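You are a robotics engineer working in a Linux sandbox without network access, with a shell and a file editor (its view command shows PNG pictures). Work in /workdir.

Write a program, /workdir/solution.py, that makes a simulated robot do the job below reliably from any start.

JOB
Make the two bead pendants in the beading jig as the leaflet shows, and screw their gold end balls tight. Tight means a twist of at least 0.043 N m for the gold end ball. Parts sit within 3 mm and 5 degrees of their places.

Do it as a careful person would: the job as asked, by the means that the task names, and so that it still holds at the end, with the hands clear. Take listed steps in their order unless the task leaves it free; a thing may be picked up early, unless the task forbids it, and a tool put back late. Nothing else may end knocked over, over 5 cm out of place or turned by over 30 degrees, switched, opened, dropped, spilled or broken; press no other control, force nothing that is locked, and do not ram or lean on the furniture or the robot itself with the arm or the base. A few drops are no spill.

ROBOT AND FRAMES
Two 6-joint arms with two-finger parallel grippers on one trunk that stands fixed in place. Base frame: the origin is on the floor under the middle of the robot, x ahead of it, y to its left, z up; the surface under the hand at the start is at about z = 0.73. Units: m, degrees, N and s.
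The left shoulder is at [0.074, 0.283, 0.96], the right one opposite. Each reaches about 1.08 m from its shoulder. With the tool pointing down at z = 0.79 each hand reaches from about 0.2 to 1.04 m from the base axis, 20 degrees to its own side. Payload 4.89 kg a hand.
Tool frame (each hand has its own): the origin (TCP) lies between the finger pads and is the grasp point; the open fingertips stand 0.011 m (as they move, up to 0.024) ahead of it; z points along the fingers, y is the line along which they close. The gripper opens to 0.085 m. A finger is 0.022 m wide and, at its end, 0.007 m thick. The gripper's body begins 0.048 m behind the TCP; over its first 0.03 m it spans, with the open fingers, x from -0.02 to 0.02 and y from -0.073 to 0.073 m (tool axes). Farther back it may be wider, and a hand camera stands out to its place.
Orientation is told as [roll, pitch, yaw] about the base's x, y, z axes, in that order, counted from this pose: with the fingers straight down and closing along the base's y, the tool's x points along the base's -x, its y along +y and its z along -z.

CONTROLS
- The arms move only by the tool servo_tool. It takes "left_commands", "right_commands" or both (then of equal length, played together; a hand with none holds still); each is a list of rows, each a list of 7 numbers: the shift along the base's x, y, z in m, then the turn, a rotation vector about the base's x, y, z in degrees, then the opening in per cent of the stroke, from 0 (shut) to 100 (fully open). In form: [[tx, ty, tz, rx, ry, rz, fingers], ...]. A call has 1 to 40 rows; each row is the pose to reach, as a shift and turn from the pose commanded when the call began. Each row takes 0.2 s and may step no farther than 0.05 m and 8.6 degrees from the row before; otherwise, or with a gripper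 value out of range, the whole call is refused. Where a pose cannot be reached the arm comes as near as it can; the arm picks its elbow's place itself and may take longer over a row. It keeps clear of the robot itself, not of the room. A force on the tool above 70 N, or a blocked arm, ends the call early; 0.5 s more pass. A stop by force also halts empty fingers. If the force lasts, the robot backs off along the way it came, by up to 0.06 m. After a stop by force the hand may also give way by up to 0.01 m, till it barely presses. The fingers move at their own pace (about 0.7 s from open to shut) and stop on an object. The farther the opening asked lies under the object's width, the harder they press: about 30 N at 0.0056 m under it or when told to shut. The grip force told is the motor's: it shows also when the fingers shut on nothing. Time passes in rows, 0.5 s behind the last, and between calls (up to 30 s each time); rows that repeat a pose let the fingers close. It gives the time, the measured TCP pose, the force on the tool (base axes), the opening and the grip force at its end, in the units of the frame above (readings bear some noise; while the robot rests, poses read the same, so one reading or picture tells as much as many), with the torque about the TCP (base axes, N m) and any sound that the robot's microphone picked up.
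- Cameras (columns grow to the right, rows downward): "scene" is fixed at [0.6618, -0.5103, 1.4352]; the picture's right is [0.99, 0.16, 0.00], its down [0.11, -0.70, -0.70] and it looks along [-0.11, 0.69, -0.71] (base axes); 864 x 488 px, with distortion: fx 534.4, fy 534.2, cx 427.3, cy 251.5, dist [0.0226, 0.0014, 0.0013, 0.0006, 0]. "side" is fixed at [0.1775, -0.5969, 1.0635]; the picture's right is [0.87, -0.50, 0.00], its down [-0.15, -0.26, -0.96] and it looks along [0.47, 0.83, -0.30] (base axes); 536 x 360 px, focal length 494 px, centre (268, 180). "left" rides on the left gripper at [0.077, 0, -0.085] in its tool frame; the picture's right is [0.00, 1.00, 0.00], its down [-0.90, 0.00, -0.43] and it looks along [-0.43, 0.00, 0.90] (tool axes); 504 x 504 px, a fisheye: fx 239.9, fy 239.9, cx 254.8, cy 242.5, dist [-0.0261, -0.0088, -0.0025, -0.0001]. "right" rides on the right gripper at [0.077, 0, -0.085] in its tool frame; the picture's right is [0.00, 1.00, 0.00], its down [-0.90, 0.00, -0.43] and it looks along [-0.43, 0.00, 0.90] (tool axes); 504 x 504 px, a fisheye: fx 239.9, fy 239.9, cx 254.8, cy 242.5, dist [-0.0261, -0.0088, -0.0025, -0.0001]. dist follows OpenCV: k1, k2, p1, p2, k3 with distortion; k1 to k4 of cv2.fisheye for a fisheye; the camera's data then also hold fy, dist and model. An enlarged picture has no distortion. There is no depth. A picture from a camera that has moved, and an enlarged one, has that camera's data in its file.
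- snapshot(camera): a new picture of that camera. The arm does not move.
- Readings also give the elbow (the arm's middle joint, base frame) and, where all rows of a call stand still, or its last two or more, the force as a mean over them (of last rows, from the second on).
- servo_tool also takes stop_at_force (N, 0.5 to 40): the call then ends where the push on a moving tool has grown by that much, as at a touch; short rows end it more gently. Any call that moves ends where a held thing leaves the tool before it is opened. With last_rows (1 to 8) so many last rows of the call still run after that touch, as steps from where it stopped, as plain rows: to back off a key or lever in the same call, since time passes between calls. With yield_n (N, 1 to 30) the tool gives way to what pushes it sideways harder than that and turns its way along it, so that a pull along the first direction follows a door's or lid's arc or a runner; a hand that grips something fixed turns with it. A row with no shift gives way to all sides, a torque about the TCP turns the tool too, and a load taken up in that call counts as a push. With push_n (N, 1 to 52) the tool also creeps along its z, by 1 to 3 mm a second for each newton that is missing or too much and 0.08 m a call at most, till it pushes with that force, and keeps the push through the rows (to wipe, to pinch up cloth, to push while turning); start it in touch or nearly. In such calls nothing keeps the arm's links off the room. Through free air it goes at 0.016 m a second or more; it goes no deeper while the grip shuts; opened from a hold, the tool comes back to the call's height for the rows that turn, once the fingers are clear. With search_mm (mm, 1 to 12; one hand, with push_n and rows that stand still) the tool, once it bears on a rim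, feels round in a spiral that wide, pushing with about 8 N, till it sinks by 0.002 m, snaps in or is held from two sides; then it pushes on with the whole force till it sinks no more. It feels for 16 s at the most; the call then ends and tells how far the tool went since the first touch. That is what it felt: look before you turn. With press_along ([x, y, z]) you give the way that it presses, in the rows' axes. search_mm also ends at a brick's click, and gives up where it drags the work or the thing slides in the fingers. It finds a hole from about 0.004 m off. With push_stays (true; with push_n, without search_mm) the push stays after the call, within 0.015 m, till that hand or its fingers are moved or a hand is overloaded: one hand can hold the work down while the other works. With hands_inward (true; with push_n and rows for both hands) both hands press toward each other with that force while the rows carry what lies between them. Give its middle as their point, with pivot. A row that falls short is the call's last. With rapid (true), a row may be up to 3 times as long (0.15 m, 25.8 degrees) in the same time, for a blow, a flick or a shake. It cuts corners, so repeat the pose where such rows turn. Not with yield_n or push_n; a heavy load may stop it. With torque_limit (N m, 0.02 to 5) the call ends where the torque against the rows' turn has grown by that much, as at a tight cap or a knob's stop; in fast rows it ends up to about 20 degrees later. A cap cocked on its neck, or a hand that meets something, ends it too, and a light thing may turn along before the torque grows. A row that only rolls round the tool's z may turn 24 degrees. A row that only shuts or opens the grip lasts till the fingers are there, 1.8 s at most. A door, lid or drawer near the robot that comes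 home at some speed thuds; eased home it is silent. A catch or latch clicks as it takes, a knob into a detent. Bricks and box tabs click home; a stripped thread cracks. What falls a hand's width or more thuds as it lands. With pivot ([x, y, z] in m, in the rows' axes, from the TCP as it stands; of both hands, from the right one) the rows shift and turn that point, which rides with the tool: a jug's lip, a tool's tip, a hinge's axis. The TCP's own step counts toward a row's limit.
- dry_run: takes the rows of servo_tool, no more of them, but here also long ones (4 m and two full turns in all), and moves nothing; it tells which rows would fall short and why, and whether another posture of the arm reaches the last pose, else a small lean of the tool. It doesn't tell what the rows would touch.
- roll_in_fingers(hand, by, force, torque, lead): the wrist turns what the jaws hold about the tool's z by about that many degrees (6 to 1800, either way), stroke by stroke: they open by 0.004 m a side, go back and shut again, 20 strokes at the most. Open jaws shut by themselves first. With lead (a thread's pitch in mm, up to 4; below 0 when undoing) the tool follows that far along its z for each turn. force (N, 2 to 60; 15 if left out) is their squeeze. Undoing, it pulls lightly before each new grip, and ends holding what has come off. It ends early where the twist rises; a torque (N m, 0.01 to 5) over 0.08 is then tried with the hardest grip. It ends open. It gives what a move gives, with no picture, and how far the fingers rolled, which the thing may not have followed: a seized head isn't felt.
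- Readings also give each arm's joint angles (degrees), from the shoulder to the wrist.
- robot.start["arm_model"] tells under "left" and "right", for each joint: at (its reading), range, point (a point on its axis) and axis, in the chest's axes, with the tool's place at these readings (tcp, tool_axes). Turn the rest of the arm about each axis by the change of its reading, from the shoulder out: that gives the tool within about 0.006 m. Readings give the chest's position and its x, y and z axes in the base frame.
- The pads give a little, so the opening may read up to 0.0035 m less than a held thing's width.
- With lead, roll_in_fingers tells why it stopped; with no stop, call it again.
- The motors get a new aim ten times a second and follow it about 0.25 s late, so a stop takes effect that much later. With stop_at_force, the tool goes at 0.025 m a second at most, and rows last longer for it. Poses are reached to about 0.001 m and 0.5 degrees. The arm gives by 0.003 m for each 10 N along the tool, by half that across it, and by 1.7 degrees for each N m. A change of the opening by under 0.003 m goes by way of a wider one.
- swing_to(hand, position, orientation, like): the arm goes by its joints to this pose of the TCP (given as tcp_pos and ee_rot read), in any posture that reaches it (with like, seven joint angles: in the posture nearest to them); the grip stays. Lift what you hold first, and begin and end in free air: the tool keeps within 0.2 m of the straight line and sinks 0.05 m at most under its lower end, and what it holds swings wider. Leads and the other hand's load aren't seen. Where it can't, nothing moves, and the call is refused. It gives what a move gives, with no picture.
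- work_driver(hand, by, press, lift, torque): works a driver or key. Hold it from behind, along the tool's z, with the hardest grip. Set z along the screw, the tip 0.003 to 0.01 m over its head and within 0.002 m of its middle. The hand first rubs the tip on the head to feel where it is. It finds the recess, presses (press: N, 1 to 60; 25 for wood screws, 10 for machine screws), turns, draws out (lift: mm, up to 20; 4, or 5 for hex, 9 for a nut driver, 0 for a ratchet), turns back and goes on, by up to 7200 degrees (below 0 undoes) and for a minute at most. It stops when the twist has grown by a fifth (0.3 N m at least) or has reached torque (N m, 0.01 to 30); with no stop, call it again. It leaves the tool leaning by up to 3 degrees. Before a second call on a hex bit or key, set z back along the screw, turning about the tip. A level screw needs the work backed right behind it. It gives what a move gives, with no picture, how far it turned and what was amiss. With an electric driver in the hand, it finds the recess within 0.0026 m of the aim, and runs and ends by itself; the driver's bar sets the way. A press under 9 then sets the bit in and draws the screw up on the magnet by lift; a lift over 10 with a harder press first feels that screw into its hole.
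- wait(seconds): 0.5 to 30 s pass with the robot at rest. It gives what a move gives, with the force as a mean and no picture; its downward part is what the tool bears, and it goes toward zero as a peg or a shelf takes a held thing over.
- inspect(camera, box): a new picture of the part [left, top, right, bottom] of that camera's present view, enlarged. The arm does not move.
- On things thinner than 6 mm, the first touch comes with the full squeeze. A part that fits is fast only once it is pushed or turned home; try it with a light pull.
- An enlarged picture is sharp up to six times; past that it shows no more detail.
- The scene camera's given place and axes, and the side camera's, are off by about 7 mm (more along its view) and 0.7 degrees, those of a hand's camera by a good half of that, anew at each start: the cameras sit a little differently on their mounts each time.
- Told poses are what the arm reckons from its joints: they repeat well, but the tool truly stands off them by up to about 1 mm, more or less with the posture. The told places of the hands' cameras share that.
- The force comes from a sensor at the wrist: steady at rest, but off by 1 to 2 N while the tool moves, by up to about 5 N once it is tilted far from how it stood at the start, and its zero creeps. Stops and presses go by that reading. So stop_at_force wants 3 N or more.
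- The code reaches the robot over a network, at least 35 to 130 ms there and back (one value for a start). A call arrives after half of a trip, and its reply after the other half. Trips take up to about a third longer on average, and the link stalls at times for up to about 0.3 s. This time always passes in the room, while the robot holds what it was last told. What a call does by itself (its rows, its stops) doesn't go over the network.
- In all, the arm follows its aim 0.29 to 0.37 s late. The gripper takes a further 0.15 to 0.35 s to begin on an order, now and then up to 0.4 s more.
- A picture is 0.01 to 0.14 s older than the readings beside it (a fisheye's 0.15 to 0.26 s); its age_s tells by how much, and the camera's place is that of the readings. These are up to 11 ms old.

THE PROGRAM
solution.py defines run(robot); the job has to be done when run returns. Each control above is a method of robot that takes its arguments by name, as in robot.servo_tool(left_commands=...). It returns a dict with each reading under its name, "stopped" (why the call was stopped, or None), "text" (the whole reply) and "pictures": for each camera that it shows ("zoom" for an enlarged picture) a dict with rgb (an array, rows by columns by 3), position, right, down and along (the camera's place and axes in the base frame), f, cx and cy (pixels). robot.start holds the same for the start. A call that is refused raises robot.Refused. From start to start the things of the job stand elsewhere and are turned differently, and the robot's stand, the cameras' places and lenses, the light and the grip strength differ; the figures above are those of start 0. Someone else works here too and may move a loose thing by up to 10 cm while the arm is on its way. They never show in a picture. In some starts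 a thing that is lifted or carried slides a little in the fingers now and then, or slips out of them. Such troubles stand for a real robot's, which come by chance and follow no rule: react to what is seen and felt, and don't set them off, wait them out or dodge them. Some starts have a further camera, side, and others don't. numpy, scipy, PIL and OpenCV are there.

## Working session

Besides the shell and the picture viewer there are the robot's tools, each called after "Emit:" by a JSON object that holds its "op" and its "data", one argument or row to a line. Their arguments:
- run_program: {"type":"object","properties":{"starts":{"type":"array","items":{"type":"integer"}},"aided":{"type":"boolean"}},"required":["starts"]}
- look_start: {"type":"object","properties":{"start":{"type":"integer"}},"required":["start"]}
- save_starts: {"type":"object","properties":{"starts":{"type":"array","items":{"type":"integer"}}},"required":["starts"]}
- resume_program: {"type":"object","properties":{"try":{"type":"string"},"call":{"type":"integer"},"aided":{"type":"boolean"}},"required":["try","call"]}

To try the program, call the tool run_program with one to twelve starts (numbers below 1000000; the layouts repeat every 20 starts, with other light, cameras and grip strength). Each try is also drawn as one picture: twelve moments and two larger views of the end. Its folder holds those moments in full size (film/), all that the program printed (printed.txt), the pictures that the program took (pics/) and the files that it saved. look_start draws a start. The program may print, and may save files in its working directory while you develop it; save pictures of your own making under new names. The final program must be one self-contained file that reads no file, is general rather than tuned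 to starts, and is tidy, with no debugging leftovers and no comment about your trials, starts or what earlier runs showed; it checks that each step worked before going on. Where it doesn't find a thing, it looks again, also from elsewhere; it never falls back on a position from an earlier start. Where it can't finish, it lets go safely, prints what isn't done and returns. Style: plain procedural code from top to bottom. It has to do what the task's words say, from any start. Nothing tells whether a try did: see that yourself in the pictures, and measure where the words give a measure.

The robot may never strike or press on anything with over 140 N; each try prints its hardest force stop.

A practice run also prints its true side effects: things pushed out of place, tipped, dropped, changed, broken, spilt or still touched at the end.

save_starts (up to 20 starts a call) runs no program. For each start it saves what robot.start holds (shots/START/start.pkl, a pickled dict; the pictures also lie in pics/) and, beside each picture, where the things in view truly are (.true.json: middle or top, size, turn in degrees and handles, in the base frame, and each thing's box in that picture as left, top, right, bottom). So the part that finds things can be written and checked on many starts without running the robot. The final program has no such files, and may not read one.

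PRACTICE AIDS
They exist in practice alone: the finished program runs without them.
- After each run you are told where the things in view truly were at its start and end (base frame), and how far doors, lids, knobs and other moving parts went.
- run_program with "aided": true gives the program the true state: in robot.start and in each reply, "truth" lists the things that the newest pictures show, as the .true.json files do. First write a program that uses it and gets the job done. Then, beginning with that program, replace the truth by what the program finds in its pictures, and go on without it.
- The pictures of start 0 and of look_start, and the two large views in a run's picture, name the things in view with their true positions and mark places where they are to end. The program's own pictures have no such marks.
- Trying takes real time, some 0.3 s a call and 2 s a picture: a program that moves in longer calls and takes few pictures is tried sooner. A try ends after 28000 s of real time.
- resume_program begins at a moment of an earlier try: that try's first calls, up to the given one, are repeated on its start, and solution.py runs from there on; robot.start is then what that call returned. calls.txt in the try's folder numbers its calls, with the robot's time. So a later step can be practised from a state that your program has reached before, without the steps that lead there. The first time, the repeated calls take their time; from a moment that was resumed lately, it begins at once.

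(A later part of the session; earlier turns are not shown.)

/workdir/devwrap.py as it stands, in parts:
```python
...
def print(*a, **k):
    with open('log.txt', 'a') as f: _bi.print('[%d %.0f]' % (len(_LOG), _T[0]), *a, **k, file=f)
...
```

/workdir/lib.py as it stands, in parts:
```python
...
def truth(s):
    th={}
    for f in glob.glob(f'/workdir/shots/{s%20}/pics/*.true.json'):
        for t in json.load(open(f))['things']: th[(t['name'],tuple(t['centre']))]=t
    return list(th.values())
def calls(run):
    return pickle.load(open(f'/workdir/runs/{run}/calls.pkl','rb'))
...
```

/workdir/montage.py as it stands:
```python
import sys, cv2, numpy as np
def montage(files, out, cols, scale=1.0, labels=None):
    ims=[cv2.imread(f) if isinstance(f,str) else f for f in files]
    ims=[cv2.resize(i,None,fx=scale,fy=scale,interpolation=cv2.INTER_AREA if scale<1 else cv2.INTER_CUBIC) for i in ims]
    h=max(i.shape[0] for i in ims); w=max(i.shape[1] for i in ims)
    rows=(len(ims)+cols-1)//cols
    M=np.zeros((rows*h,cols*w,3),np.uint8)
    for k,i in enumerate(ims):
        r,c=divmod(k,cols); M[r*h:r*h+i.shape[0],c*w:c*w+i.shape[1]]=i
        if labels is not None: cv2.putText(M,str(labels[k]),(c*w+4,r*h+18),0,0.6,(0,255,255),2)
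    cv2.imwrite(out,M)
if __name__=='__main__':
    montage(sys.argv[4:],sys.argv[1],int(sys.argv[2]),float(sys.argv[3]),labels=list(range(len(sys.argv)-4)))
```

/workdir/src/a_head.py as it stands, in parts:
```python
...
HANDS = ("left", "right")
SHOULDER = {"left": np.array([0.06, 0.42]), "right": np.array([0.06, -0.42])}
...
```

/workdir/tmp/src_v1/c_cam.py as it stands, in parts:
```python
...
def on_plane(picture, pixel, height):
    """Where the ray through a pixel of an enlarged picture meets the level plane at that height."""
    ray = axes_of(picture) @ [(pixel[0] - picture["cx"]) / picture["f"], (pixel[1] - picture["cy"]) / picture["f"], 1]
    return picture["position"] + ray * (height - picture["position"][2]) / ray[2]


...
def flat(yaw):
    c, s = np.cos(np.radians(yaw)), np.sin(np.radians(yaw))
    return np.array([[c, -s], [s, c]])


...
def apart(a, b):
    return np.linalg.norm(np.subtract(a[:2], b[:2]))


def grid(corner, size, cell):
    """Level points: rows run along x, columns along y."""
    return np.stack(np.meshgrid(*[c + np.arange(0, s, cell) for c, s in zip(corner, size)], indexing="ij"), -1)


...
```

```bash
cd /workdir && cat src/i_place.py src/z_run.py devwrap.py tmp/z_drop.py; cat sl.py
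```

```text
# ---------------------------------------------------------------- putting in place

def carry(robot, hand, kind, seat, point, yaw, over=TRAVEL):
    """Bring the held part to the point; give its seat in the tool as seen there, or None if it has slid or gone."""
    angles = (0, 0, yaw)
    if not holds(hand, kind) or go(robot, hand, point - tool_axes(angles) @ seat, angles, over=over):
        print("LOST", kind, gap(hand), tcp(hand))  # dev
        return None
    seen = look_in_hand(robot, hand, kind, seat)
    if seen is None or any(np.abs(seen - seat)[:2] > [0.0014, 0.003]) or not holds(hand, kind):
        print("SLID", kind, seen)  # dev
        return None
    seen[0] = (seen[0] + seat[0]) / 2        # one view can't tell a slide across the fingers from one along them
    return seen


def put_down(robot, hand, seat, part):
    """Set what the hand holds back where it stood."""
    kind = part["kind"]
    angles = (0, 0, part["yaw"] if kind == "bar" else free_yaw(hand, part))
    place = part["centre"] - tool_axes(angles) @ seat
    go(robot, hand, place + 0.06 * UP, angles, over=BAR_TRAVEL if kind == "bar" else TRAVEL)
    lower(robot, hand, place - 0.001 * UP, step=0.003)
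    let_go(robot, hand, kind)
    remember(part)


def let_go(robot, hand, kind):
    grip(robot, hand, opening_for(kind))
    move(robot, hand, at_height(aim[hand][0], max(TRAVEL, aim[hand][0][2])), rest=1)


def set_bar(robot, hand, seat, side):
    """Stand the held bar in its slot, eye first; turn it bit by bit where the eye doesn't go in."""
    home = at_height(slot_of(hand, side), JIG_TOP + FLANGE)
    if carry(robot, hand, "bar", seat, home + 0.055 * UP, jig[hand][2], BAR_TRAVEL) is None:
        return False
    if lower(robot, hand, aim[hand][0] - (0.049 - EYE) * UP):
        return False
    tries = [(0, 0)] + [(0, way * turn) for turn in range(7, 92, 7) for way in (-1, 1)]
    for dx, turn in tries[:11] + [(0.0012, 0), (-0.0012, 0)] + tries[11:]:
        yaw = jig[hand][2] + turn
        now = carry(robot, hand, "bar", seat, home + (EYE + 0.006) * UP, yaw, 0)
        if now is None:
            return False
        place = home - tool_axes((0, 0, yaw)) @ (now + [dx, 0, 0])
        move(robot, hand, place + (EYE + 0.003) * UP)
        lower(robot, hand, place - 0.003 * UP, step=0.002)
        print("  bar stop", turn, (tcp(hand) - place) * 1000, reading[hand + "_contact_force"])  # dev
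        if tcp(hand)[2] < place[2] + 0.004:
            let_go(robot, hand, "bar")
            return True
        move(robot, hand, place + (EYE + 0.006) * UP)
    return False


def over_rod(robot, hand, kind, seat, side, nudge=(0, 0)):
    """Hold the bead just above the rod's tip: the TCP's place at which its underside is level with the tip."""
    tip = at_height(slot_of(hand, side), ROD_TOP + BEADS[kind][1] / 2)
    now = carry(robot, hand, kind, seat, tip + 0.010 * UP, jig[hand][2])
    if now is None:
        return None
    place = tip - tool_axes((0, 0, jig[hand][2])) @ (now + [*nudge, 0])
    move(robot, hand, place + 0.004 * UP)
    return place


def home_of(hand, side, kind):
    """Where the next part of that pendant belongs: a bead's middle, or the upper face of a bar's flange."""
    if kind == "gold":
        return at_height(slot_of(hand, side), ROD_TOP + 0.002)
    below = sum(BEADS[k][1] for k in pendant.get(side, [])[1:])
    return at_height(slot_of(hand, side), JIG_TOP + FLANGE + (0 if kind == "bar" else below + BEADS[kind][1] / 2))


def thread_bead(robot, hand, seat, side, kind):
    """Slide the held bead down the rod; tell whether it came to rest on the ones before."""
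    fall = ROD_TOP + BEADS[kind][1] / 2 - home_of(hand, side, kind)[2]
    for nudge in [(0, 0), (0, 0), (0.0015, 0), (-0.0015, 0), (0, 0.0015), (0, -0.0015)]:
        place = over_rod(robot, hand, kind, seat, side, nudge)
        if place is None:
            return False
        rest = place - fall * UP
        if lower(robot, hand, place - min(0.008, fall - 0.002) * UP, step=0.002):
            print("MISSED", (tcp(hand) - place) * 1000, reading[hand + "_contact_force"])  # dev
            continue
        if not lower(robot, hand, rest + 0.002 * UP, force=8):
            lower(robot, hand, rest - 0.003 * UP, 0.0015, 4)
        print("  bead stop", (tcp(hand) - rest) * 1000, reading[hand + "_contact_force"], gap(hand))  # dev
        rested = holds(hand, kind) and abs(tcp(hand)[2] - rest[2]) < 0.003
        let_go(robot, hand, kind)
        return rested
    return False


def twist(robot, hand):
    """The torque against tightening that the wrist feels at rest."""
    return np.mean([note(robot.wait(seconds=0.5))[hand + "_torque"][2] for _ in range(4)])


def wind(robot, hand, axis, seat, by, sink=0.0, step=22, **options):
    """Turn the grip about the upright axis through that place, sinking on the way."""
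    start, yaw = aim[hand][0][2], aim[hand][1][2]
    poses = []
    for share in np.linspace(0, 1, int(abs(by) / step) + 2)[1:]:
        angles = (0, 0, yaw + share * by)
        poses.append((at_height(axis - (tool_axes(angles) @ seat)[:2], start - share * sink), angles, aim[hand][2]))
    return play(robot, hand, poses, **options)


def tighten(robot, hand, axis, seat, zero):
    """Turn on in small steps, feeling the twist after each; tell whether the ball got tight."""
    for step in range(40):
        wind(robot, hand, axis, seat, -3)
        felt = twist(robot, hand) - zero
        print("    more", round(felt, 3), reading[hand + "_ee_rot"], reading[hand + "_contact_force"])  # dev
        if felt >= TIGHT:
            return True
        if step >= 14 and felt < 0.025:
            break
    return False


def screw_ball(robot, hand, seat, side):
    """Screw the held ball on, stroke by stroke; tell whether it got tight."""
    swing = 310
    axis = slot_of(hand, side)
    place = over_rod(robot, hand, "gold", seat, side)
    if place is None or not lower(robot, hand, place - 0.005 * UP, step=0.001, force=4) or not holds(hand, "gold"):
        print("NO TOUCH")  # dev
        return False
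    first = aim[hand][1][2] + reading[hand + "_joint angles"][-1] + swing / 2    # keeps the wrist in its range
    seat = at_height(axis - place[:2], 0) @ tool_axes(aim[hand][1])
    print("  ball touch", (tcp(hand) - place) * 1000, reading[hand + "_contact_force"], first, seat * 1000)  # dev
    wind(robot, hand, axis, seat, first - aim[hand][1][2], 0.001)
    turns, seated, tight, zero = 0.0, False, False, 0.0
    for _ in range(24):
        if seated:
            seated, tight = False, tighten(robot, hand, axis, seat, zero)
        else:                    # a stop in the first turns is the sensor's noise, not the ball's seat
            seated = wind(robot, hand, axis, seat, -swing, LEAD * swing / 360, 10, torque_limit=0.05) and turns > 4
        turns += (first - aim[hand][1][2]) / 360
        print("  stroke", round(turns, 2), reading[hand + "_torque"], tcp(hand), reading[hand + "_contact_force"], gap(hand))  # dev
        if tight or turns > 12:
            break
        grip(robot, hand, opening_for("gold") - 0.004)
        seat = seat * [0, 1, 0]
        wind(robot, hand, axis, seat, first - aim[hand][1][2])
        zero = twist(robot, hand) if seated else 0.0
        grip(robot, hand, 0)
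        if not holds(hand, "gold"):
            print("BALL GONE")  # dev
            break
    let_go(robot, hand, "gold")
    return tight


def in_place(robot, hand, side, kind, felt):
    """Look whether the part sits on its pendant; a faint match will do where the hand felt it go home."""
    home = home_of(hand, side, kind)
    if not felt:
        go(robot, hand, at_height(home, TRAVEL), (0, 0, jig[hand][2]), opening_for(kind))
    view = look_at(robot, hand, home, 0.03)
    score, centre = match_flange(view, home, 0.002) if kind == "bar" else match_bead(view, kind, home, 0.002)
    dbg("placed", kind=kind, home=home); print("  in place", kind, felt, score, (centre - home) * 1000)  # dev
    return score > (0.25 if felt else 0.36) and apart(centre, home) < (0.004 if felt else 0.002)


def add_part(robot, side, kind):
    """Fetch a part and put it in its place; begin anew if it slides in the fingers or gets away."""
    for _ in range(8):
        hand, part = stand_over(robot, kind)
        held = pick_up(robot, hand, part)
        if held is None:
            look_again(robot, kind, part["centre"])
            continue
        seat, part = held
        try:
            if kind == "bar":
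                felt = set_bar(robot, hand, seat, side)
            elif kind == "gold":
                felt = screw_ball(robot, hand, seat, side)
            else:
                felt = thread_bead(robot, hand, seat, side, kind)
        except robot.Refused:
            felt = False
        where = tcp(hand)
        if not felt:
            astray.add(kind)
        if holds(hand, kind):
            put_down(robot, hand, seat, part)
        elif not in_place(robot, hand, side, kind, felt):
            look_around(robot, where, 2 * (kind == "bar"))
            print("TRUTH", [(t["name"], t["centre"], t["tilt"]) for t in robot.truth if kind in t["name"]])  # dev
        elif kind == "gold" and not felt:
            raise RuntimeError("the gold end ball would not get tight")
        else:
            pendant.setdefault(side, []).append(kind)
            return
    raise RuntimeError("the %s could not be put in place" % called(kind))


# ---------------------------------------------------------------- the job

def run(robot):
    note(robot.start)
    for memory in (jig, block, loose, astray, pendant):
        memory.clear()
    for hand in HANDS:
        aim[hand] = [tcp(hand), np.array(reading[hand + "_ee_rot"], float), gap(hand)]
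        picture, axes = robot.start["pictures"][hand], tool_axes(reading[hand + "_ee_rot"])
        lens[hand] = dict(picture, position=in_tool(hand, picture["position"]),
                          **{k: picture[k] @ axes for k in ("right", "down", "along")})
        mount[hand] = np.zeros(6)
    steps = list(STEPS)
    try:
        for hand in HANDS:
            calibrate(robot, take_turn(robot, hand))
            if not jig:
                raise RuntimeError("the beading jig was not found")
        search(robot, [kind for _, kind in steps], least=4)
        while steps:
            print("STEP", steps[0])  # dev
            add_part(robot, *steps[0])
            steps.pop(0)
        print("Both pendants are made and their end balls are tight.")
    except (RuntimeError, robot.Refused) as trouble:
        print("Stopped: %s. Not done: %s." % (trouble, ", ".join("%s (%s)" % (called(k), s) for s, k in steps)))
    for hand in HANDS:
        park(robot, hand)


# ---- development only
import pickle as _pk, builtins as _bi, traceback as _tb, time as _time
np.set_printoptions(precision=4, suppress=True, linewidth=200)
_LOG = []
_T = [0.0]
def print(*a, **k):
    with open('log.txt', 'a') as f: _bi.print('[%d %.0f]' % (len(_LOG), _T[0]), *a, **k, file=f)
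def dbg(tag, **k):
    _LOG[-1].setdefault('dbg', []).append((tag, k))
class _Wrap:
    def __init__(s, r): s.truth = []; s._r = r; s.start = r.start; s.Refused = r.Refused
    def __getattr__(s, name):
        def call(**kw):
            r = getattr(s._r, name)(**kw)
            _T[0] = r.get('time_s', _T[0])
            if r.get('truth') is not None: s.truth = r['truth']
            _LOG.append(dict(name=name, kw=kw, reading=dict(reading), lens={h: l['position'] for h, l in lens.items()}, mount={h: m.copy() for h, m in mount.items()},
                             reply={k: v for k, v in r.items() if k != 'pictures'},
                             cams={c: {k: v for k, v in p.items() if k != 'rgb'} for c, p in r.get('pictures', {}).items()}))
            odd = [x for x in r.get('text', '').split('\n') if x and not x.startswith(('left', 'right', 'chest', 'time_s', 'head')) and name in ('servo_tool', 'wait')]
            if odd:
                h = 'left' if 'left_commands' in kw else 'right'
                print('   *', h, r.get(h + '_tcp_pos'), r.get(h + '_finger_gap'), r.get(h + '_contact_force'), ' | '.join(x[:110] for x in odd))
            return r
        return call
_run = run
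def run(robot):
    try: _run(_Wrap(robot))
    except Exception: print(_tb.format_exc()); _bi.print(_tb.format_exc()[-600:])
    finally: _pk.dump(_LOG, open('calls.pkl', 'wb'))
def true_in_hand(robot, hand, near=None):
    T = getattr(robot, 'truth', None)
    if not T: return ''
    T = [t for t in T if t['name'][-4:] in ('bead', 'ball', ' bar')]
    if not T: return ''
    if near is not None:
        t = min(T, key=lambda t: apart(t['centre'], near)); return 'TRUE %s %s tilt %s yaw %s' % (t['name'][:6], t['centre'], t['tilt'], t['yaw'])
    t = min(T, key=lambda t: np.linalg.norm(t['centre'] - in_room(hand, np.array([0, 0, 0.02]))))
    return 'TRUE %s %s tilt %s yaw %s' % (t['name'][:6], np.round(in_tool(hand, np.array(t['centre'])) * 1000, 1), t.get('tilt'), t.get('yaw'))


def run(robot):
    note(robot.start)
    for hand in HANDS:
        aim[hand] = [tcp(hand), np.array(reading[hand + "_ee_rot"], float), gap(hand)]
        picture, axes = robot.start["pictures"][hand], tool_axes(reading[hand + "_ee_rot"])
        lens[hand] = dict(picture, position=in_tool(hand, picture["position"]),
                          **{k: picture[k] @ axes for k in ("right", "down", "along")})
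        mount[hand] = np.zeros(6)
    for hand in HANDS:
        calibrate(robot, take_turn(robot, hand))
    search(robot, [k for _, k in STEPS], least=4)
    add_part(robot, "left", "bar"); add_part(robot, "right", "bar")
    for n, (side, kind) in enumerate(STEPS[2:]):
        try:
            print("STEP", kind)
            for rep in range(4):
                hand, part = stand_over(robot, kind)
                held = pick_up(robot, hand, part)
                if not held:
                    look_again(robot, kind, part["centre"]); continue
                move(robot, hand, at_height(aim[hand][0], TRAVEL))
                d = jig[hand][:2] - part["centre"][:2]; far = np.linalg.norm(d); d /= far
                step = (0.04, 0.02)[(n + rep) % 2]
                p0 = aim[hand][0] - at_height(d, 0) * (step * 4.5 + max(0, 0.13 - far))
                p0 = at_height(within_reach(hand, np.minimum(p0[:2], [jig[hand][0] + 0.08, 9])), TRAVEL)
                move(robot, hand, p0)
                w = 2 * BEADS[kind][0] + 0.004
                play(robot, hand, [(p0 + at_height(d, 0) * step * k, aim[hand][1], 0 if k < 2 else w + 0.01) for k in range(1, 9)])
                astray.add(kind)
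                look_around(robot, part["centre"])
                others = [p["centre"] for p in loose if p["kind"] == kind]
                T = [t for t in robot.truth if kind in t["name"] and t["centre"][2] < 0.765]
                go(robot, hand, at_height(within_reach(hand, part["centre"]), SURVEY)); snapshot(robot, hand)
                T = [t for t in robot.truth if kind in t["name"] and t["centre"][2] < 0.765]
                print("DROP", kind, step, [(t["centre"], t["tilt"]) for t in T], "known", [(p["centre"], p["tilt"]) for p in loose if p["kind"] == kind])
                if any(10 < t["tilt"] < (170 if kind != "gold" else 181) for t in T):
                    break
            if kind == "gold":
                for t in range(2):
                    if t: 
                        loose.remove(part)
                    hand, part = stand_over(robot, kind)
                    print("GOLD UPRIGHT", true_in_hand(robot, hand, part["centre"]))
                    if n == 9 and t == 1: part["kind"] = "green"
                    if n == 10: break
                    if t == 0: keep = part
                if n == 9: remember(keep)
            else:
                add_part(robot, side, kind)
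        except RuntimeError as e:
            print("Stopped", e)
    for hand in HANDS:
        park(robot, hand)
import sys,re
for run in sys.argv[2:]:
    print('==',run)
    for l in open(f'/workdir/runs/{run}/log.txt'):
        if re.search(sys.argv[1],l):
            l=re.sub(r'np\.float\d+\(([^)]*)\)',r'\1',l.rstrip())
            l=re.sub(r'(-?\d+\.\d{3})\d+',r'\1',l); l=re.sub(r'seat \[[^\]]*\]','',l); l=re.sub(r' +',' ',l)
            print(l[:200])
```

```bash
cd /workdir && ls runs | tail -40 | tr '\n' ' '; cat lib.py; python3 - <<'E'
import pickle,glob,numpy as np
fs=sorted(glob.glob('runs/*/calls.pkl'))
print(len(fs)); print(fs[-30:])
E
```

```text
013_start24 014_start20 014_start21 014_start22 014_start23 014_start24 014_start25 015_start22 016_start26 016_start27 016_start28 016_start29 016_start30 016_start31 016_start32 016_start33 016_start34 016_start35 016_start36 016_start37 017_start38 017_start39 017_start40 017_start41 018_start42 018_start43 018_start44 018_start45 018_start46 018_start47 018_start48 018_start49 018_start50 018_start51 018_start52 018_start53 019_start46 019_start52 020_start54 020_start55 import glob,json,pickle,os
for _f in sorted(glob.glob('/workdir/src/[a-y]_*.py')): exec(compile(open(_f).read(),_f,'exec'))
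np.set_printoptions(precision=4,suppress=True,linewidth=170)
from montage import montage
def truth(s):
    th={}
    for f in glob.glob(f'/workdir/shots/{s%20}/pics/*.true.json'):
        for t in json.load(open(f))['things']: th[(t['name'],tuple(t['centre']))]=t
    return list(th.values())
def calls(run):
    return pickle.load(open(f'/workdir/runs/{run}/calls.pkl','rb'))
def pic(run,L,i,fix=True):
    c=L[i]; name=list(c['cams'])[0]
    files=sorted([f for f in glob.glob(f'/workdir/runs/{run}/pics/*.png') if not os.path.basename(f).startswith('000_')],key=lambda f:int(os.path.basename(f).split('_')[0]))
    k=sum(len(x['cams']) for x in L[:i])
    assert files[k].endswith(name+'.png'),(files[k],name)
    p=dict(c['cams'][name],rgb=cv2.imread(files[k])[...,::-1].copy())
    h=c['kw']['camera']
    if not (fix and h in HANDS): return p
    reading.update(c['reading'])
    if 'lens' in c: p['position']=in_room(h,c['lens'][h])
    return corrected(p,c['mount'][h])
def tagged(pattern,tag):
    for d in sorted(glob.glob('/workdir/runs/'+pattern)):
        run=os.path.basename(d)
        if not os.path.exists(d+'/calls.pkl'): continue
        L=calls(run)
        for i,c in enumerate(L):
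            for t,k in c.get('dbg',[]):
                if t==tag: yield run,i,pic(run,L,i),k,c
def bgr(p): return p['rgb'][...,::-1].copy()
43
['runs/013_start21/calls.pkl', 'runs/013_start23/calls.pkl', 'runs/013_start24/calls.pkl', 'runs/014_start20/calls.pkl', 'runs/014_start21/calls.pkl', 'runs/014_start22/calls.pkl', 'runs/014_start23/calls.pkl', 'runs/014_start24/calls.pkl', 'runs/014_start25/calls.pkl', 'runs/015_start22/calls.pkl', 'runs/016_start26/calls.pkl', 'runs/016_start27/calls.pkl', 'runs/016_start28/calls.pkl', 'runs/016_start29/calls.pkl', 'runs/016_start30/calls.pkl', 'runs/016_start31/calls.pkl', 'runs/016_start32/calls.pkl', 'runs/016_start33/calls.pkl', 'runs/016_start34/calls.pkl', 'runs/016_start35/calls.pkl', 'runs/016_start36/calls.pkl', 'runs/016_start37/calls.pkl', 'runs/017_start38/calls.pkl', 'runs/017_start39/calls.pkl', 'runs/017_start40/calls.pkl', 'runs/017_start41/calls.pkl', 'runs/019_start46/calls.pkl', 'runs/019_start52/calls.pkl', 'runs/020_start54/calls.pkl', 'runs/020_start55/calls.pkl']
```

```bash
cd /workdir && python3 - <<'E'
from lib import *
n=0
for run in ['017_start38','016_start30','016_start34']:
    L=calls(run)
    for i,c in enumerate(L):
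        r=c['reply']
        ks=[k for k in r if 'reach' in k]
        if ks:
            h='left' if 'left_commands' in c['kw'] else 'right'
            rows=np.array(c['kw'][h+'_commands'])
            print(run,i,len(rows),rows[-1],c['reading'][h+'_ee_rot'],r[h+'_ee_rot'],r[h+'_joint angles'],r['stopped'])
            if n<2: print('    ',ks,[r[k] for k in ks]); n+=1
E
```

```text
016_start30 292 8 [  0.0008  -0.0005  -0.001    0.037   -0.0034 169.6      0.    ] [0.0, 0.1, 0.0] [0.1, 0.1, 160.8] [14.5, 29.9, 0.0, 95.6, 125.6, 89.9, 175.3] None
     ['left hand out of reach, approached as far as the arm can'] ['row 8 (row 8: joint 6 at its end (1 is at the shoulder); short by 0.001 m and 9.0 degrees)']
016_start30 323 1 [ 0.0001 -0.      0.      0.      0.     19.1793 25.1174] [0.0, -0.1, 150.5] [0.5, -0.2, 161.2] [14.1, 30.2, 0.0, 95.7, 125.7, 89.5, 175.3] None
     ['left hand out of reach, approached as far as the arm can'] ['row 1 (row 1: joint 6 at its end (1 is at the shoulder); short by 0.002 m and 8.0 degrees)']
016_start30 367 8 [  0.0009  -0.0004  -0.001   -0.0349   0.0781 175.2      0.    ] [-0.2, -0.1, -0.4] [0.3, 0.1, 154.8] [20.4, 33.8, 0.0, 88.8, 122.7, 89.7, 175.2] None
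016_start30 398 2 [ 0.0001 -0.      0.      0.      0.     34.1509 25.1174] [0.2, -0.1, 141.1] [0.2, -0.1, 154.9] [20.4, 34.2, 0.0, 88.9, 123.0, 89.9, 175.3] None
016_start34 348 8 [ -0.0004   0.0008  -0.001   -0.0771  -0.0287 167.6      0.    ] [0.1, -0.2, 0.1] [0.2, 0.0, 162.8] [12.2, 40.4, 0.0, 77.2, 117.6, 89.8, 175.0] None
016_start34 375 14 [  0.0004   0.0002   0.      -0.      -0.     -68.2986  25.1174] [0.3, -0.1, -123.9] [0.7, 0.0, 163.6] [11.9, 40.7, 0.0, 77.4, 118.1, 89.3, 175.5] None
016_start34 434 8 [  0.0002   0.0004  -0.001    0.0683  -0.1178 172.8      0.    ] [0.3, 0.2, -0.1] [0.5, 0.2, 157.5] [17.6, 44.4, 0.0, 69.9, 114.4, 89.5, 175.1] None
016_start34 461 14 [  0.0002   0.0001   0.      -0.      -0.     -72.702   25.1174] [0.3, -0.1, -114.4] [0.7, 0.1, 158.2] [17.3, 44.7, 0.0, 70.2, 114.9, 89.3, 175.6] None
```

```bash
cd /workdir && python3 - <<'E'
from lib import *
for s in range(20):
    T=truth(s)
    J=[t for t in T if 'jig' in t['name']]
    J=np.array(J[0]['centre'][:2]) if J else None
    if s in(0,18): print([(t['name'],np.round(np.array(t['centre'][:2])-J,3).tolist(),t.get('size')) for t in T if 'bead' not in t['name'] or 'jig' in t['name']])
    out=[]
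    for t in T:
        if t['name'][-4:] in('bead','ball',' bar'):
            c=np.array(t['centre'][:2]); d=c-J
            dl,dr=[apart(c,SHOULDER[h]) for h in HANDS]
            if d[1]>0.3 or d[1]<-0.28 or min(dl,dr)>0.85 or d[0]>0.13: out.append((t['name'][:6],np.round(d,3).tolist(),round(dl,3),round(dr,3)))
    print(s,J,out)
E
```

```text
Traceback (most recent call last):
  File "<stdin>", line 6, in <module>
TypeError: unsupported operand type(s) for -: 'float' and 'NoneType'
```

Emit:
{"op": "look_start", "data": {
  "start": 18
}}

```text
time_s: 0.0
left_tcp_pos: [0.5313, 0.3222, 1.0734]
left_ee_rot: [0.1, -0.1, 0.2]
left_contact_force: [0.0, 0.0, 0.0]
left_torque: [0.0, 0.0, 0.0]
left_finger_gap: 0.0851
left_grasp_force: 0.0
left_joint angles: [-4.4, -3.2, 0.0, 103.4, 100.3, 90.1, -4.2]
left_elbow: [0.0371, 0.411, 1.3842]
right_tcp_pos: [0.5581, -0.0501, 1.0691]
right_ee_rot: [0.0, 0.0, 0.0]
right_contact_force: [0.0, 0.0, 0.0]
right_torque: [0.0, 0.0, 0.0]
right_finger_gap: 0.0851
right_grasp_force: 0.1
right_joint angles: [24.1, 16.1, 0.0, 82.3, 98.4, 90.0, 24.1]
right_elbow: [0.1649, -0.3651, 1.368]
chest position: [0.0001, 0.0, 0.9601]
chest axes: [[1.0, 0.0, 0.0], [0.0, 1.0, 0.0], [0.0, 0.0, 1.0]]
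pictures: runs/021_start18/pics/000_scene.png, runs/021_start18/pics/000_right.png, runs/021_start18/pics/000_left.png, runs/021_start18/pics/000_side.png
```

View /workdir/runs/021_start18/pics/000_scene.png

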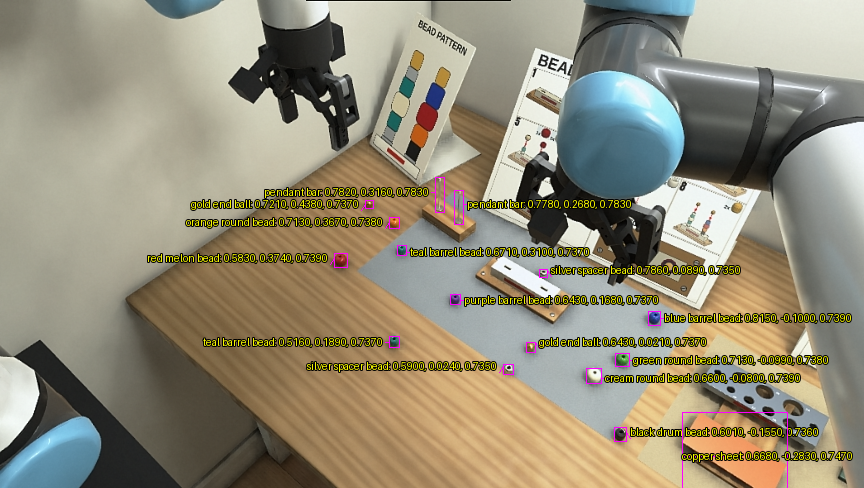

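```bash
cd /workdir && python3 - <<'E'
from lib import *
print(sorted(set(t['name'] for t in truth(18))))
E
```

```text
['black drum bead', 'blue barrel bead', 'copper sheet', 'cream round bead', 'gold end ball', 'green round bead', 'orange round bead', 'pendant bar', 'purple barrel bead', 'red melon bead', 'silver spacer bead', 'teal barrel bead']
```

```bash
cd /workdir && cat runs/021_start18/pics/000_scene.json; python3 - <<'E'
from lib import *
c=json.load(open('runs/021_start18/pics/000_scene.json'))
c=c.get('camera',c)
print(c.keys())
E
ls runs/021_start18/pics; grep -n "J\b\|Jx\|jig" tmp/sp5.py | head
```

```text
{"position": [0.1212, -0.2304, 1.5469], "right": [0.6491, -0.7607, 0.0], "down": [-0.5525, -0.4714, -0.6874], "along": [0.5229, 0.4462, -0.7263], "f": 638.7, "cx": 427.3, "cy": 251.5, "fy": 638.5, "dist": [0.0226, 0.0014, 0.0013, 0.0006, 0], "model": "radial", "age_s": 0.045}dict_keys(['position', 'right', 'down', 'along', 'f', 'cx', 'cy', 'fy', 'dist', 'model', 'age_s'])
000_left.json
000_left.png
000_right.json
000_right.png
000_scene.json
000_scene.png
000_side.json
000_side.png
```

```bash
cd /workdir && python3 - <<'E'
from lib import *
c=json.load(open('runs/021_start18/pics/000_scene.json'))
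c={k:(np.array(v) if isinstance(v,list) else v) for k,v in c.items()}
for n,px in [('card near-left',(371,148)),('card near-right',(411,184)),('card foot back',(480,153)),('leaflet left',(483,216)),('leaflet right',(706,310)),('table corner',(127,299)),('table edge at wall',(370,137)),('gold',(369,206)),('jig',(523,291)),('plate l',(697,392)),('plate',(806,447)),('mat2',(683,333))]:
    print(n,on_plane(c,px,0.73))
E
```

```text
card near-left [0.8588 0.5529 0.73  ]
card near-right [0.827  0.4138 0.73  ]
card foot back [0.9926 0.3703 0.73  ]
leaflet left [0.8456 0.2517 0.73  ]
leaflet right [ 0.9032 -0.1568  0.73  ]
table corner [0.3068 0.5774 0.73  ]
table edge at wall [0.8848 0.5809 0.73  ]
gold [0.7279 0.432  0.73  ]
jig [0.7438 0.0916 0.73  ]
plate l [ 0.75   -0.2106  0.73  ]
plate [ 0.7654 -0.3605  0.73  ]
mat2 [ 0.836  -0.1486  0.73  ]
```

```bash
cd /workdir && for d in runs/01[3-79]_*; do [ -f $d/log.txt ] && echo "$d: $(grep -E 'LOST|SLID|EMPTY|NOT THERE|BLOCKED|MISSED|LOW LOOK F|left the|BALL GONE|NO TOUCH' $d/log.txt | cut -c1-70 | tr '\n' ';')"; done; ls runs/018_start42; cat runs/018_start52/printed.txt | head
```

```text
runs/013_start20: [219 296] NOT THERE gold [0.5473 0.1189] None;[248 339] BALL GONE;[267 359] EMPTY 0.0169;[307 386] EMPTY 0.0169;[343 411] EMPTY 0.0169;[381 438] EMPTY 0.0169;
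runs/013_start21: [320 335] NOT THERE gold [0.5916 0.1522] None;[349 376] BALL GONE;[366 392] BLOCKED [0.6774 0.1676 0.7629];[373 403] EMPTY 0.0165;[377 413] NOT THERE gold [ 0.7973 -0.0931] None;[384 428] BLOCKED [0.6781 0.169  0.763 ];[388 434] LOW LOOK FAILED False None;
runs/013_start23: [203 281] NOT THERE gold [ 0.6903 -0.0116] None;[232 324] BALL GONE;[249 340] BLOCKED [0.614  0.2088 0.7767];[255 350] BLOCKED [0.7443 0.0751 0.761 ];[261 360] BLOCKED [0.6147 0.2086 0.7766];[267 369] BLOCKED [0.6144 0.2087 0.7768];
runs/013_start24: [203 278] NOT THERE gold [ 0.6746 -0.0292] None;[232 322] BALL GONE;[250 339] BLOCKED [0.7102 0.0626 0.764 ];[256 348] BLOCKED [0.7108 0.0631 0.764 ];[262 358] BLOCKED [0.7105 0.0622 0.764 ];[268 367] BLOCKED [0.71   0.0624 0.764 ];
runs/014_start20: 
runs/014_start21: 
runs/014_start22: [72 73] SLID bar None;[129 160] LOW LOOK FAILED False None;[189 248] BLOCKED [0.7036 0.2671 0.7608];[195 258] BLOCKED [0.704  0.2669 0.7609];[201 268] BLOCKED [0.7042 0.2668 0.7609];[207 278] BLOCKED [0.7041 0.2666 0.7608];[213 288] BLOCKED [0.7037 0.2667 0.7608];[219 298] BLOCKED [0.7037 0.2671 0.7608];
runs/014_start23: 
runs/014_start24: 
runs/014_start25: 
runs/015_start22: 
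runs/016_start26: 
runs/016_start27: [182 231] LOW LOOK FAILED False None;[204 254] MISSED [ 0.5566 -0.2231 -2.7008] [-0.2, -0.4, 0.9];[208 258] MISSED [ 0.4593 -0.6207 -2.7012] [0.5, -0.2, 1.2];[210 260] SLID cream [-0.0028  0.0004  0.0168];
runs/016_start28: 
runs/016_start29: [262 343] LOW LOOK FAILED False None;
runs/016_start30: 
runs/016_start31: 
runs/016_start32: [158 158] LOW LOOK FAILED False None;
runs/016_start33: 
runs/016_start34: 
runs/016_start35: 
runs/016_start36: [270 365]    * right [0.6885, 0.0219, 0.8798] 0.0 [1.6, -1.9, -1.4] he;[270 365] LOST silver 0.0 [0.6885 0.0219 0.8798];
runs/016_start37: 
runs/017_start38: [123 76] LOW LOOK FAILED False None;
runs/017_start39: [94 106] LOW LOOK FAILED False None;
runs/017_start40: [236 286] LOW LOOK FAILED False None;
runs/017_start41: [67 51] LOW LOOK FAILED False {'kind': 'gold', 'centre': array([ 0.614;
runs/019_start46: 
runs/019_start52: 
calls.txt
film
film.png
pics
printed.txt
solution.py
Both pendants are made and their end balls are tight.
```

```bash
cd /workdir && python3 - <<'E'
from lib import *
D=[];A=[]
for run in ['017_start38','016_start30','016_start34','016_start36','016_start27','020_start54','020_start55']:
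    L=calls(run)
    for i,c in enumerate(L):
        r=c['reply']
        if c['name']!='servo_tool' or r['stopped']: continue
        h='left' if 'left_commands' in c['kw'] else 'right'
        rows=np.array(c['kw'][h+'_commands'])
        d=np.linalg.norm(np.array(r[h+'_tcp_pos'])-c['reading'][h+'_tcp_pos']-rows[-1,:3])
        ks=[k for k in r if 'reach' in k]
        if ks: print(run,i,round(d,4),r[ks[0]][:140])
        else: D.append((d,run,i,len(rows)))
D.sort(reverse=True); print(D[:8]); print(np.percentile([d[0] for d in D],[50,90,99]))
E
```

```text
016_start30 292 0.0014 row 8 (row 8: joint 6 at its end (1 is at the shoulder); short by 0.001 m and 9.0 degrees)
016_start30 323 0.0029 row 1 (row 1: joint 6 at its end (1 is at the shoulder); short by 0.002 m and 8.0 degrees)
016_start30 367 0.0013 row 8 (row 8: joint 6 at its end (1 is at the shoulder); short by 0.001 m and 20.0 degrees)
016_start30 398 0.0011 row 1 (row 1: joint 6 at its end (1 is at the shoulder); short by 0.001 m and 3.0 degrees)
016_start34 348 0.0016 row 8 (row 8: joint 6 at its end (1 is at the shoulder); short by 0.002 m and 5.0 degrees)
016_start34 375 0.002 row 14 (row 14: joint 6 at its end (1 is at the shoulder); short by 0.002 m and 5.0 degrees)
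016_start34 434 0.002 row 8 (row 8: joint 6 at its end (1 is at the shoulder); short by 0.002 m and 15.0 degrees)
016_start34 461 0.0022 row 14 (row 14: joint 6 at its end (1 is at the shoulder); short by 0.003 m and 15.0 degrees)
016_start36 319 0.001 row 8 (row 8: joint 6 at its end (1 is at the shoulder); short by 0.001 m and 9.0 degrees)
016_start36 350 0.0008 row 1 (row 1: joint 6 at its end (1 is at the shoulder); short by 0.001 m and 9.0 degrees)
016_start36 384 0.0014 row 8 (row 8: joint 6 at its end (1 is at the shoulder); short by 0.001 m and 21.0 degrees)
016_start36 415 0.0023 row 1 (row 1: joint 6 at its end (1 is at the shoulder); short by 0.002 m and 5.0 degrees)
016_start27 333 0.0013 row 8 (row 8: joint 6 at its end (1 is at the shoulder); short by 0.002 m and 8.0 degrees)
016_start27 360 0.0023 row 14 (row 14: joint 6 at its end (1 is at the shoulder); short by 0.002 m and 8.0 degrees)
016_start27 404 0.0007 row 8 (row 8: joint 6 at its end (1 is at the shoulder); short by 0.001 m and 20.0 degrees)
016_start27 431 0.0014 row 15 (row 15: joint 6 at its end (1 is at the shoulder); short by 0.001 m and 7.0 degrees)
020_start54 200 0.0828 row 12 (row 12: the arm would meet the other arm; short by 0.006 m and 0.0 degrees)
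020_start54 266 0.0814 row 14 (row 14: the arm would meet the other arm; short by 0.006 m and 0.0 degrees)
020_start54 288 0.0179 row 8 (row 8: the arm would meet the other arm; short by 0.01 m and 0.0 degrees)
020_start54 289 0.5538 row 1 (row 1: the arm would meet the other arm; short by 0.02 m and 0.0 degrees)
020_start54 290 0.1266 row 1 (row 1: the arm would meet the other arm; short by 0.032 m and 0.0 degrees)
020_start54 323 0.1746 row 7 (row 7: the arm would meet the other arm; short by 0.021 m and 3.0 degrees)
020_start54 325 0.1761 row 1 (row 1: the arm would meet the other arm; short by 0.035 m and 0.0 degrees)
020_start54 329 0.1706 row 1 (row 1: the arm would meet the other arm; short by 0.02 m and 0.0 degrees)
020_start54 333 0.1548 row 1 (row 1: the arm would meet the other arm; short by 0.007 m and 0.0 degrees)
020_start54 337 0.1403 row 1 (row 1: the arm would meet the other arm; short by 0.012 m and 0.0 degrees)
020_start54 341 0.1258 row 1 (row 1: the arm would meet the other arm; short by 0.01 m and 0.0 degrees)
020_start54 345 0.1159 row 1 (row 1: the arm would meet the other arm; short by 0.01 m and 0.0 degrees)
020_start54 619 0.632 row 1 (row 1: joint 3 at its end (1 is at the shoulder); short by 0.02 m and 0.0 degrees)
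020_start54 620 0.0145 row 15 (row 15: the arm would meet the other arm; short by 0.004 m and 0.0 degrees)
020_start54 646 0.6265 row 4 (row 4: joint 3 at its end (1 is at the shoulder); short by 0.01 m and 0.0 degrees)
020_start54 647 0.0133 row 15 (row 15: the arm would meet the other arm; short by 0.007 m and 0.0 degrees)
020_start54 657 0.6129 row 1 (row 1: joint 3 at its end (1 is at the shoulder); short by 0.011 m and 0.0 degrees)
020_start54 660 0.6042 row 1 (row 1: joint 3 at its end (1 is at the shoulder); short by 0.025 m and 0.0 degrees)
020_start54 673 0.5895 row 1 (row 1: joint 3 at its end (1 is at the shoulder); short by 0.016 m and 0.0 degrees)
020_start54 676 0.5852 row 1 (row 1: joint 3 at its end (1 is at the shoulder); short by 0.008 m and 0.0 degrees)
020_start54 1193 0.0086 row 22 (row 22: joint 6 at its end (1 is at the shoulder); short by 0.008 m and 8.0 degrees)
020_start55 296 0.074 row 2 (row 2: joint 3 at its end (1 is at the shoulder); short by 0.015 m and 4.0 degrees)
020_start55 298 0.0426 row 5 (row 5: joint 3 at its end (1 is at the shoulder); short by 0.004 m and 4.0 degrees)
020_start55 302 0.0438 row 1 (row 1: joint 3 at its end (1 is at the shoulder); short by 0.004 m and 3.0 degrees)
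020_start55 304 0.0093 row 12 (row 12: joint 3 at its end (1 is at the shoulder); short by 0.005 m and 7.0 degrees)
020_start55 529 0.002 row 18 (row 18: joint 6 at its end (1 is at the shoulder); short by 0.003 m and 8.0 degrees)
[(np.float64(0.012473972903610157), '020_start54', 632, 18), (np.float64(0.0097093651087599), '020_start54', 305, 6), (np.float64(0.00944499499612729), '020_start54', 327, 7), (np.float64(0.00763986954196039), '020_start54', 302, 5), (np.float64(0.004617833241895638), '020_start54', 343, 5), (np.float64(0.003023975223438372), '016_start36', 270, 6), (np.float64(0.0029671220121811454), '020_start54', 339, 5), (np.float64(0.0024193480003621357), '020_start54', 207, 7)]
[0.0004 0.0008 0.0013]
```

```bash
cd /workdir && python3 - <<'E'
from lib import *
import re
P=[]
for s in range(20):
    st=pickle.load(open(f'shots/{s}/start.pkl','rb'))
    T=truth(s)
    names=sorted(set(t['name'] for t in T))
    J=None
    for f in glob.glob(f'shots/{s}/pics/*.true.json'):
        j=json.load(open(f))
        if s==0: print(j.keys()); 
        break
    cs=[t for t in T if t['name']=='copper sheet']
    print(s,[t['centre'] for t in cs],[n for n in names if n[-4:] not in ('bead','ball',' bar')], max([ (min(apart(t['centre'],SHOULDER[h]) for h in HANDS),t['name']) for t in T if t['name'][-4:] in ('bead','ball',' bar')]))
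E
grep -h "^\[.*calibrate left" runs/01[4-79]*/log.txt | head -3; for d in runs/01[4-79]_*; do echo -n "${d##*start}:$(grep -h -o 'calibrate left [0-9.]* \[[^]]*\]' $d/log.txt | grep -o '\[.*' | cut -c1-18) "; done
```

```text
dict_keys(['time_s', 'things'])
0 [] ['findings block'] (np.float64(0.7948968486539623), 'teal barrel bead')
1 [] ['guide plate', 'pendant leaflet'] (np.float64(0.6735020415707736), 'gold end ball')
2 [] ['findings block'] (np.float64(0.8291923781608221), 'gold end ball')
3 [] ['findings block'] (np.float64(0.751958775465783), 'gold end ball')
4 [[0.568, -0.283, 0.747]] ['bead pattern card', 'copper sheet'] (np.float64(0.7839853314954305), 'cream round bead')
5 [] ['bead pattern card', 'findings block'] (np.float64(0.7948163309847125), 'silver spacer bead')
6 [] ['findings block'] (np.float64(0.7232185008695505), 'gold end ball')
7 [] ['findings block'] (np.float64(0.7643696749610099), 'red melon bead')
8 [] ['bead pattern card', 'findings block'] (np.float64(0.7520724699123084), 'blue barrel bead')
9 [[0.568, -0.283, 0.747]] ['copper sheet', 'plate rest'] (np.float64(0.7792932695718602), 'silver spacer bead')
10 [[0.568, -0.283, 0.747]] ['bead pattern card', 'copper sheet'] (np.float64(0.7339325582095402), 'silver spacer bead')
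11 [] ['guide plate'] (np.float64(0.7598243218007699), 'silver spacer bead')
12 [[0.568, -0.283, 0.747]] ['copper sheet', 'findings block'] (np.float64(0.7527722099015081), 'silver spacer bead')
13 [] ['guide plate', 'pendant leaflet'] (np.float64(0.6452317413147001), 'silver spacer bead')
14 [[0.668, -0.283, 0.747]] ['copper sheet', 'plate rest'] (np.float64(0.8747508216629464), 'silver spacer bead')
15 [[0.668, -0.283, 0.747]] ['copper sheet'] (np.float64(0.8398767766761978), 'black drum bead')
16 [[0.568, -0.283, 0.747]] ['copper sheet', 'guide plate'] (np.float64(0.7590059288305988), 'silver spacer bead')
17 [[0.568, -0.183, 0.747]] ['copper sheet', 'guide plate'] (np.float64(0.7552489655736047), 'black drum bead')
18 [[0.668, -0.283, 0.747]] ['copper sheet'] (np.float64(0.8200152437607485), 'blue barrel bead')
19 [] ['findings block'] (np.float64(0.8658250400629448), 'black drum bead')
[13 18] calibrate left 0.9541638493537903 [0.6383 0.0971 0.1615] [ 0.042  -0.0574 -0.3312] [-3.4794  0.7017 -3.3302] 0.27474906753363315
[13 18] calibrate left 0.8960737586021423 [0.6375 0.0969 0.0521] [0.0531 0.2733 0.0262] [ 1.6882  2.0811 -6.8667] 0.3142311220101489
[13 19] calibrate left 0.8640944957733154 [ 0.7377  0.0962 -0.0621] [ 0.2139 -0.3551 -0.1098] [ 0.6734 -0.9907 -2.8841] 0.1453654447954844
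20:[0.6383 0.0971 0.1 21:[0.6375 0.0969 0.0 22:[ 0.7377  0.0962 - 23:[ 0.6381  0.0967 - 24:[0.6381 0.0964 0.0 25:[0.6375 0.1959 0.0 22: 26:[ 0.6373  0.0965 - 27:[ 0.6376  0.0959 - 28:[ 0.6381  0.0976 - 29:[0.638  0.0964 0.1 30:[0.637  0.0957 0.0 31:[0.6383 0.0966 0.1 32:[ 0.638   0.0967 - 33:[ 0.6377  0.096  - 34:[0.7378 0.0968 0.0 35:[0.738  0.0972 0.2 36:[0.6376 0.0967 0.1 37:[0.6376 0.1966 0.0 38:[ 0.7379  0.0965 - 39:[0.7382 0.0961 0.0 40:[ 0.6378  0.0959 - 41:[0.6387 0.0963 0.0 46:[ 0.6379  0.0966 - 52:[0.6379 0.0963 0.4 
```

```bash
cd /workdir && python3 - <<'E'
from lib import *
JJ={s:np.array([0.638+0.1*(s in(2,14,15,18,19)),0.096+0.1*(s in (5,17))]) for s in range(20)}
P=[]
for s in range(20):
    for t in truth(s):
        if t['name'][-4:] in ('bead','ball',' bar'): P.append((*(np.array(t['centre'][:2])-JJ[s]),t['name'][-3:]=='bar',s))
        if t['name'] in ('bead pattern card','pendant leaflet','guide plate','plate rest','copper sheet'): print(s,t['name'],np.round(np.array(t['centre'][:2])-JJ[s],3),t['centre'][2],t['size'],t['yaw'])
P=np.array(P)
import matplotlib; matplotlib.use('Agg'); import matplotlib.pyplot as plt
plt.figure(figsize=(9,6)); plt.scatter(-P[:,1],P[:,0],c=P[:,2],cmap='coolwarm'); plt.grid(); plt.axis('equal'); plt.savefig('tmp/ext.png')
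E
```

```text
1 pendant leaflet [ 0.221 -0.032] 0.863 [0.42, 0.193, 0.265] -95.0
1 guide plate [ 0.03  -0.379] 0.751 [0.156, 0.056, 0.011] -90.0
4 bead pattern card [0.153 0.386] 0.856 [0.17, 0.164, 0.253] -86.0
4 copper sheet [-0.07  -0.379] 0.747 [0.118, 0.058, 0.001] -90.0
5 bead pattern card [0.089 0.373] 0.856 [0.17, 0.164, 0.253] -87.0
8 bead pattern card [0.178 0.371] 0.856 [0.17, 0.164, 0.253] -103.0
9 copper sheet [-0.07  -0.379] 0.747 [0.118, 0.058, 0.001] -90.0
9 plate rest [-0.02  -0.379] 0.738 [0.08, 0.17, 0.016] -90.0
10 bead pattern card [0.154 0.334] 0.856 [0.17, 0.164, 0.253] -96.0
10 copper sheet [-0.07  -0.379] 0.747 [0.118, 0.058, 0.001] -90.0
11 guide plate [ 0.03  -0.379] 0.751 [0.156, 0.056, 0.011] -90.0
12 copper sheet [-0.07  -0.379] 0.747 [0.118, 0.058, 0.001] -90.0
13 pendant leaflet [ 0.211 -0.028] 0.863 [0.42, 0.193, 0.265] -94.0
13 guide plate [ 0.03  -0.379] 0.751 [0.156, 0.056, 0.011] -90.0
14 copper sheet [-0.07  -0.379] 0.747 [0.118, 0.058, 0.001] -90.0
14 plate rest [-0.02  -0.379] 0.738 [0.08, 0.17, 0.016] -90.0
15 copper sheet [-0.07  -0.379] 0.747 [0.118, 0.058, 0.001] -90.0
16 copper sheet [-0.07  -0.379] 0.747 [0.118, 0.058, 0.001] -90.0
16 guide plate [ 0.03  -0.379] 0.751 [0.156, 0.056, 0.011] -90.0
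17 copper sheet [-0.07  -0.379] 0.747 [0.118, 0.058, 0.001] -90.0
17 guide plate [ 0.03  -0.379] 0.751 [0.156, 0.056, 0.011] -90.0
18 copper sheet [-0.07  -0.379] 0.747 [0.118, 0.058, 0.001] -90.0Traceback (most recent call last):
  File "<stdin>", line 9, in <module>
ModuleNotFoundError: No module named 'matplotlib'
```

```bash
cd /workdir && python3 - <<'E'
from lib import *
JJ={s:np.array([0.638+0.1*(s in(2,14,15,18,19)),0.096+0.1*(s in (5,17))]) for s in range(20)}
C={};F={}
for f in sorted(glob.glob('runs/*/calls.pkl')):
    s=int(f.split('start')[1].split('/')[0])%20
    if s in C and s in F: continue
    for c in pickle.load(open(f,'rb')):
        for t in c['reply'].get('truth') or []:
            if t['name']=='bead pattern card': C.setdefault(s,t)
            if t['name']=='pendant leaflet': F.setdefault(s,t)
for s in range(20):
    print(s,*[(np.round(np.array(D[s]['centre'][:2])-JJ[s],3),D[s]['yaw'],D[s]['size']) if s in D else None for D in (C,F)])
pickle.dump((C,F,JJ),open('tmp/cards.pkl','wb'))
im=np.full((700,1000,3),255,np.uint8)
def px(d): return (int(500-d[1]*1000),int(350-d[0]*1000))
for s in range(20):
    for D in (C,F):
        if s in D:
            t=D[s]; c=np.array(t['centre'][:2])-JJ[s]
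            R=np.array([[1,1],[1,-1],[-1,-1],[-1,1]])*np.array(t['size'][:2])/2@flat(t['yaw']).T+c
            cv2.polylines(im,[np.int32([px(r) for r in R])],True,(0,150,0),1)
    for t in truth(s):
        if t['name'][-4:] in ('bead','ball',' bar'): cv2.circle(im,px(np.array(t['centre'][:2])-JJ[s]),4,(0,0,255) if t['name'][-3:]=='bar' else (255,0,0),-1)
for k in np.arange(-0.4,0.5,0.1):
    cv2.line(im,px((k,-0.5)),px((k,0.5)),(200,200,200)); cv2.line(im,px((-0.5,k)),px((0.5,k)),(200,200,200))
cv2.circle(im,px((0,0)),8,(0,0,0),2)
cv2.imwrite('tmp/ext.png',im)
E
```

```text
0 (array([0.147, 0.339]), -92.0, [0.17, 0.164, 0.253]) (array([0.24 , 0.017]), -88.0, [0.42, 0.193, 0.265])
1 (array([0.2  , 0.386]), -99.0, [0.17, 0.164, 0.253]) (array([ 0.221, -0.032]), -95.0, [0.42, 0.193, 0.265])
2 (array([0.169, 0.368]), -103.0, [0.17, 0.164, 0.253]) (array([ 0.228, -0.059]), -94.0, [0.42, 0.193, 0.265])
3 (array([0.171, 0.378]), -74.0, [0.17, 0.164, 0.253]) (array([0.236, 0.019]), -92.0, [0.42, 0.193, 0.265])
4 (array([0.153, 0.386]), -86.0, [0.17, 0.164, 0.253]) (array([0.245, 0.017]), -90.0, [0.42, 0.193, 0.265])
5 (array([0.089, 0.373]), -87.0, [0.17, 0.164, 0.253]) (array([0.244, 0.001]), -90.0, [0.42, 0.193, 0.265])
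6 (array([0.19 , 0.348]), -53.0, [0.17, 0.164, 0.253]) (array([ 0.217, -0.053]), -96.0, [0.42, 0.193, 0.265])
7 (array([0.24 , 0.358]), -82.0, [0.17, 0.164, 0.253]) (array([ 0.219, -0.028]), -86.0, [0.42, 0.193, 0.265])
8 (array([0.178, 0.371]), -103.0, [0.17, 0.164, 0.253]) (array([ 0.244, -0.044]), -91.0, [0.42, 0.193, 0.265])
9 (array([0.228, 0.384]), -82.0, [0.17, 0.164, 0.253]) (array([0.244, 0.   ]), -90.0, [0.42, 0.193, 0.265])
10 (array([0.154, 0.334]), -96.0, [0.17, 0.164, 0.253]) (array([0.237, 0.012]), -90.0, [0.42, 0.193, 0.265])
11 (array([0.231, 0.382]), -87.0, [0.17, 0.164, 0.253]) (array([0.244, 0.   ]), -90.0, [0.42, 0.193, 0.265])
12 (array([0.107, 0.364]), -96.0, [0.17, 0.164, 0.253]) (array([0.244, 0.   ]), -90.0, [0.42, 0.193, 0.265])
13 (array([0.145, 0.354]), -76.0, [0.17, 0.164, 0.253]) (array([ 0.211, -0.028]), -94.0, [0.42, 0.193, 0.265])
14 (array([0.183, 0.383]), -98.0, [0.17, 0.164, 0.253]) (array([0.244, 0.001]), -90.0, [0.42, 0.193, 0.265])
15 (array([0.167, 0.369]), -102.0, [0.17, 0.164, 0.253]) (array([0.242, 0.013]), -92.0, [0.42, 0.193, 0.265])
16 None (array([0.244, 0.   ]), -90.0, [0.42, 0.193, 0.265])
17 (array([0.095, 0.348]), -60.0, [0.17, 0.164, 0.253]) (array([0.239, 0.005]), -91.0, [0.42, 0.193, 0.265])
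18 (array([0.184, 0.373]), -102.0, [0.17, 0.164, 0.253]) (array([ 0.223, -0.027]), -86.0, [0.42, 0.193, 0.265])
19 (array([0.226, 0.349]), -119.0, [0.17, 0.164, 0.253]) (array([ 0.227, -0.037]), -90.0, [0.42, 0.193, 0.265])
```

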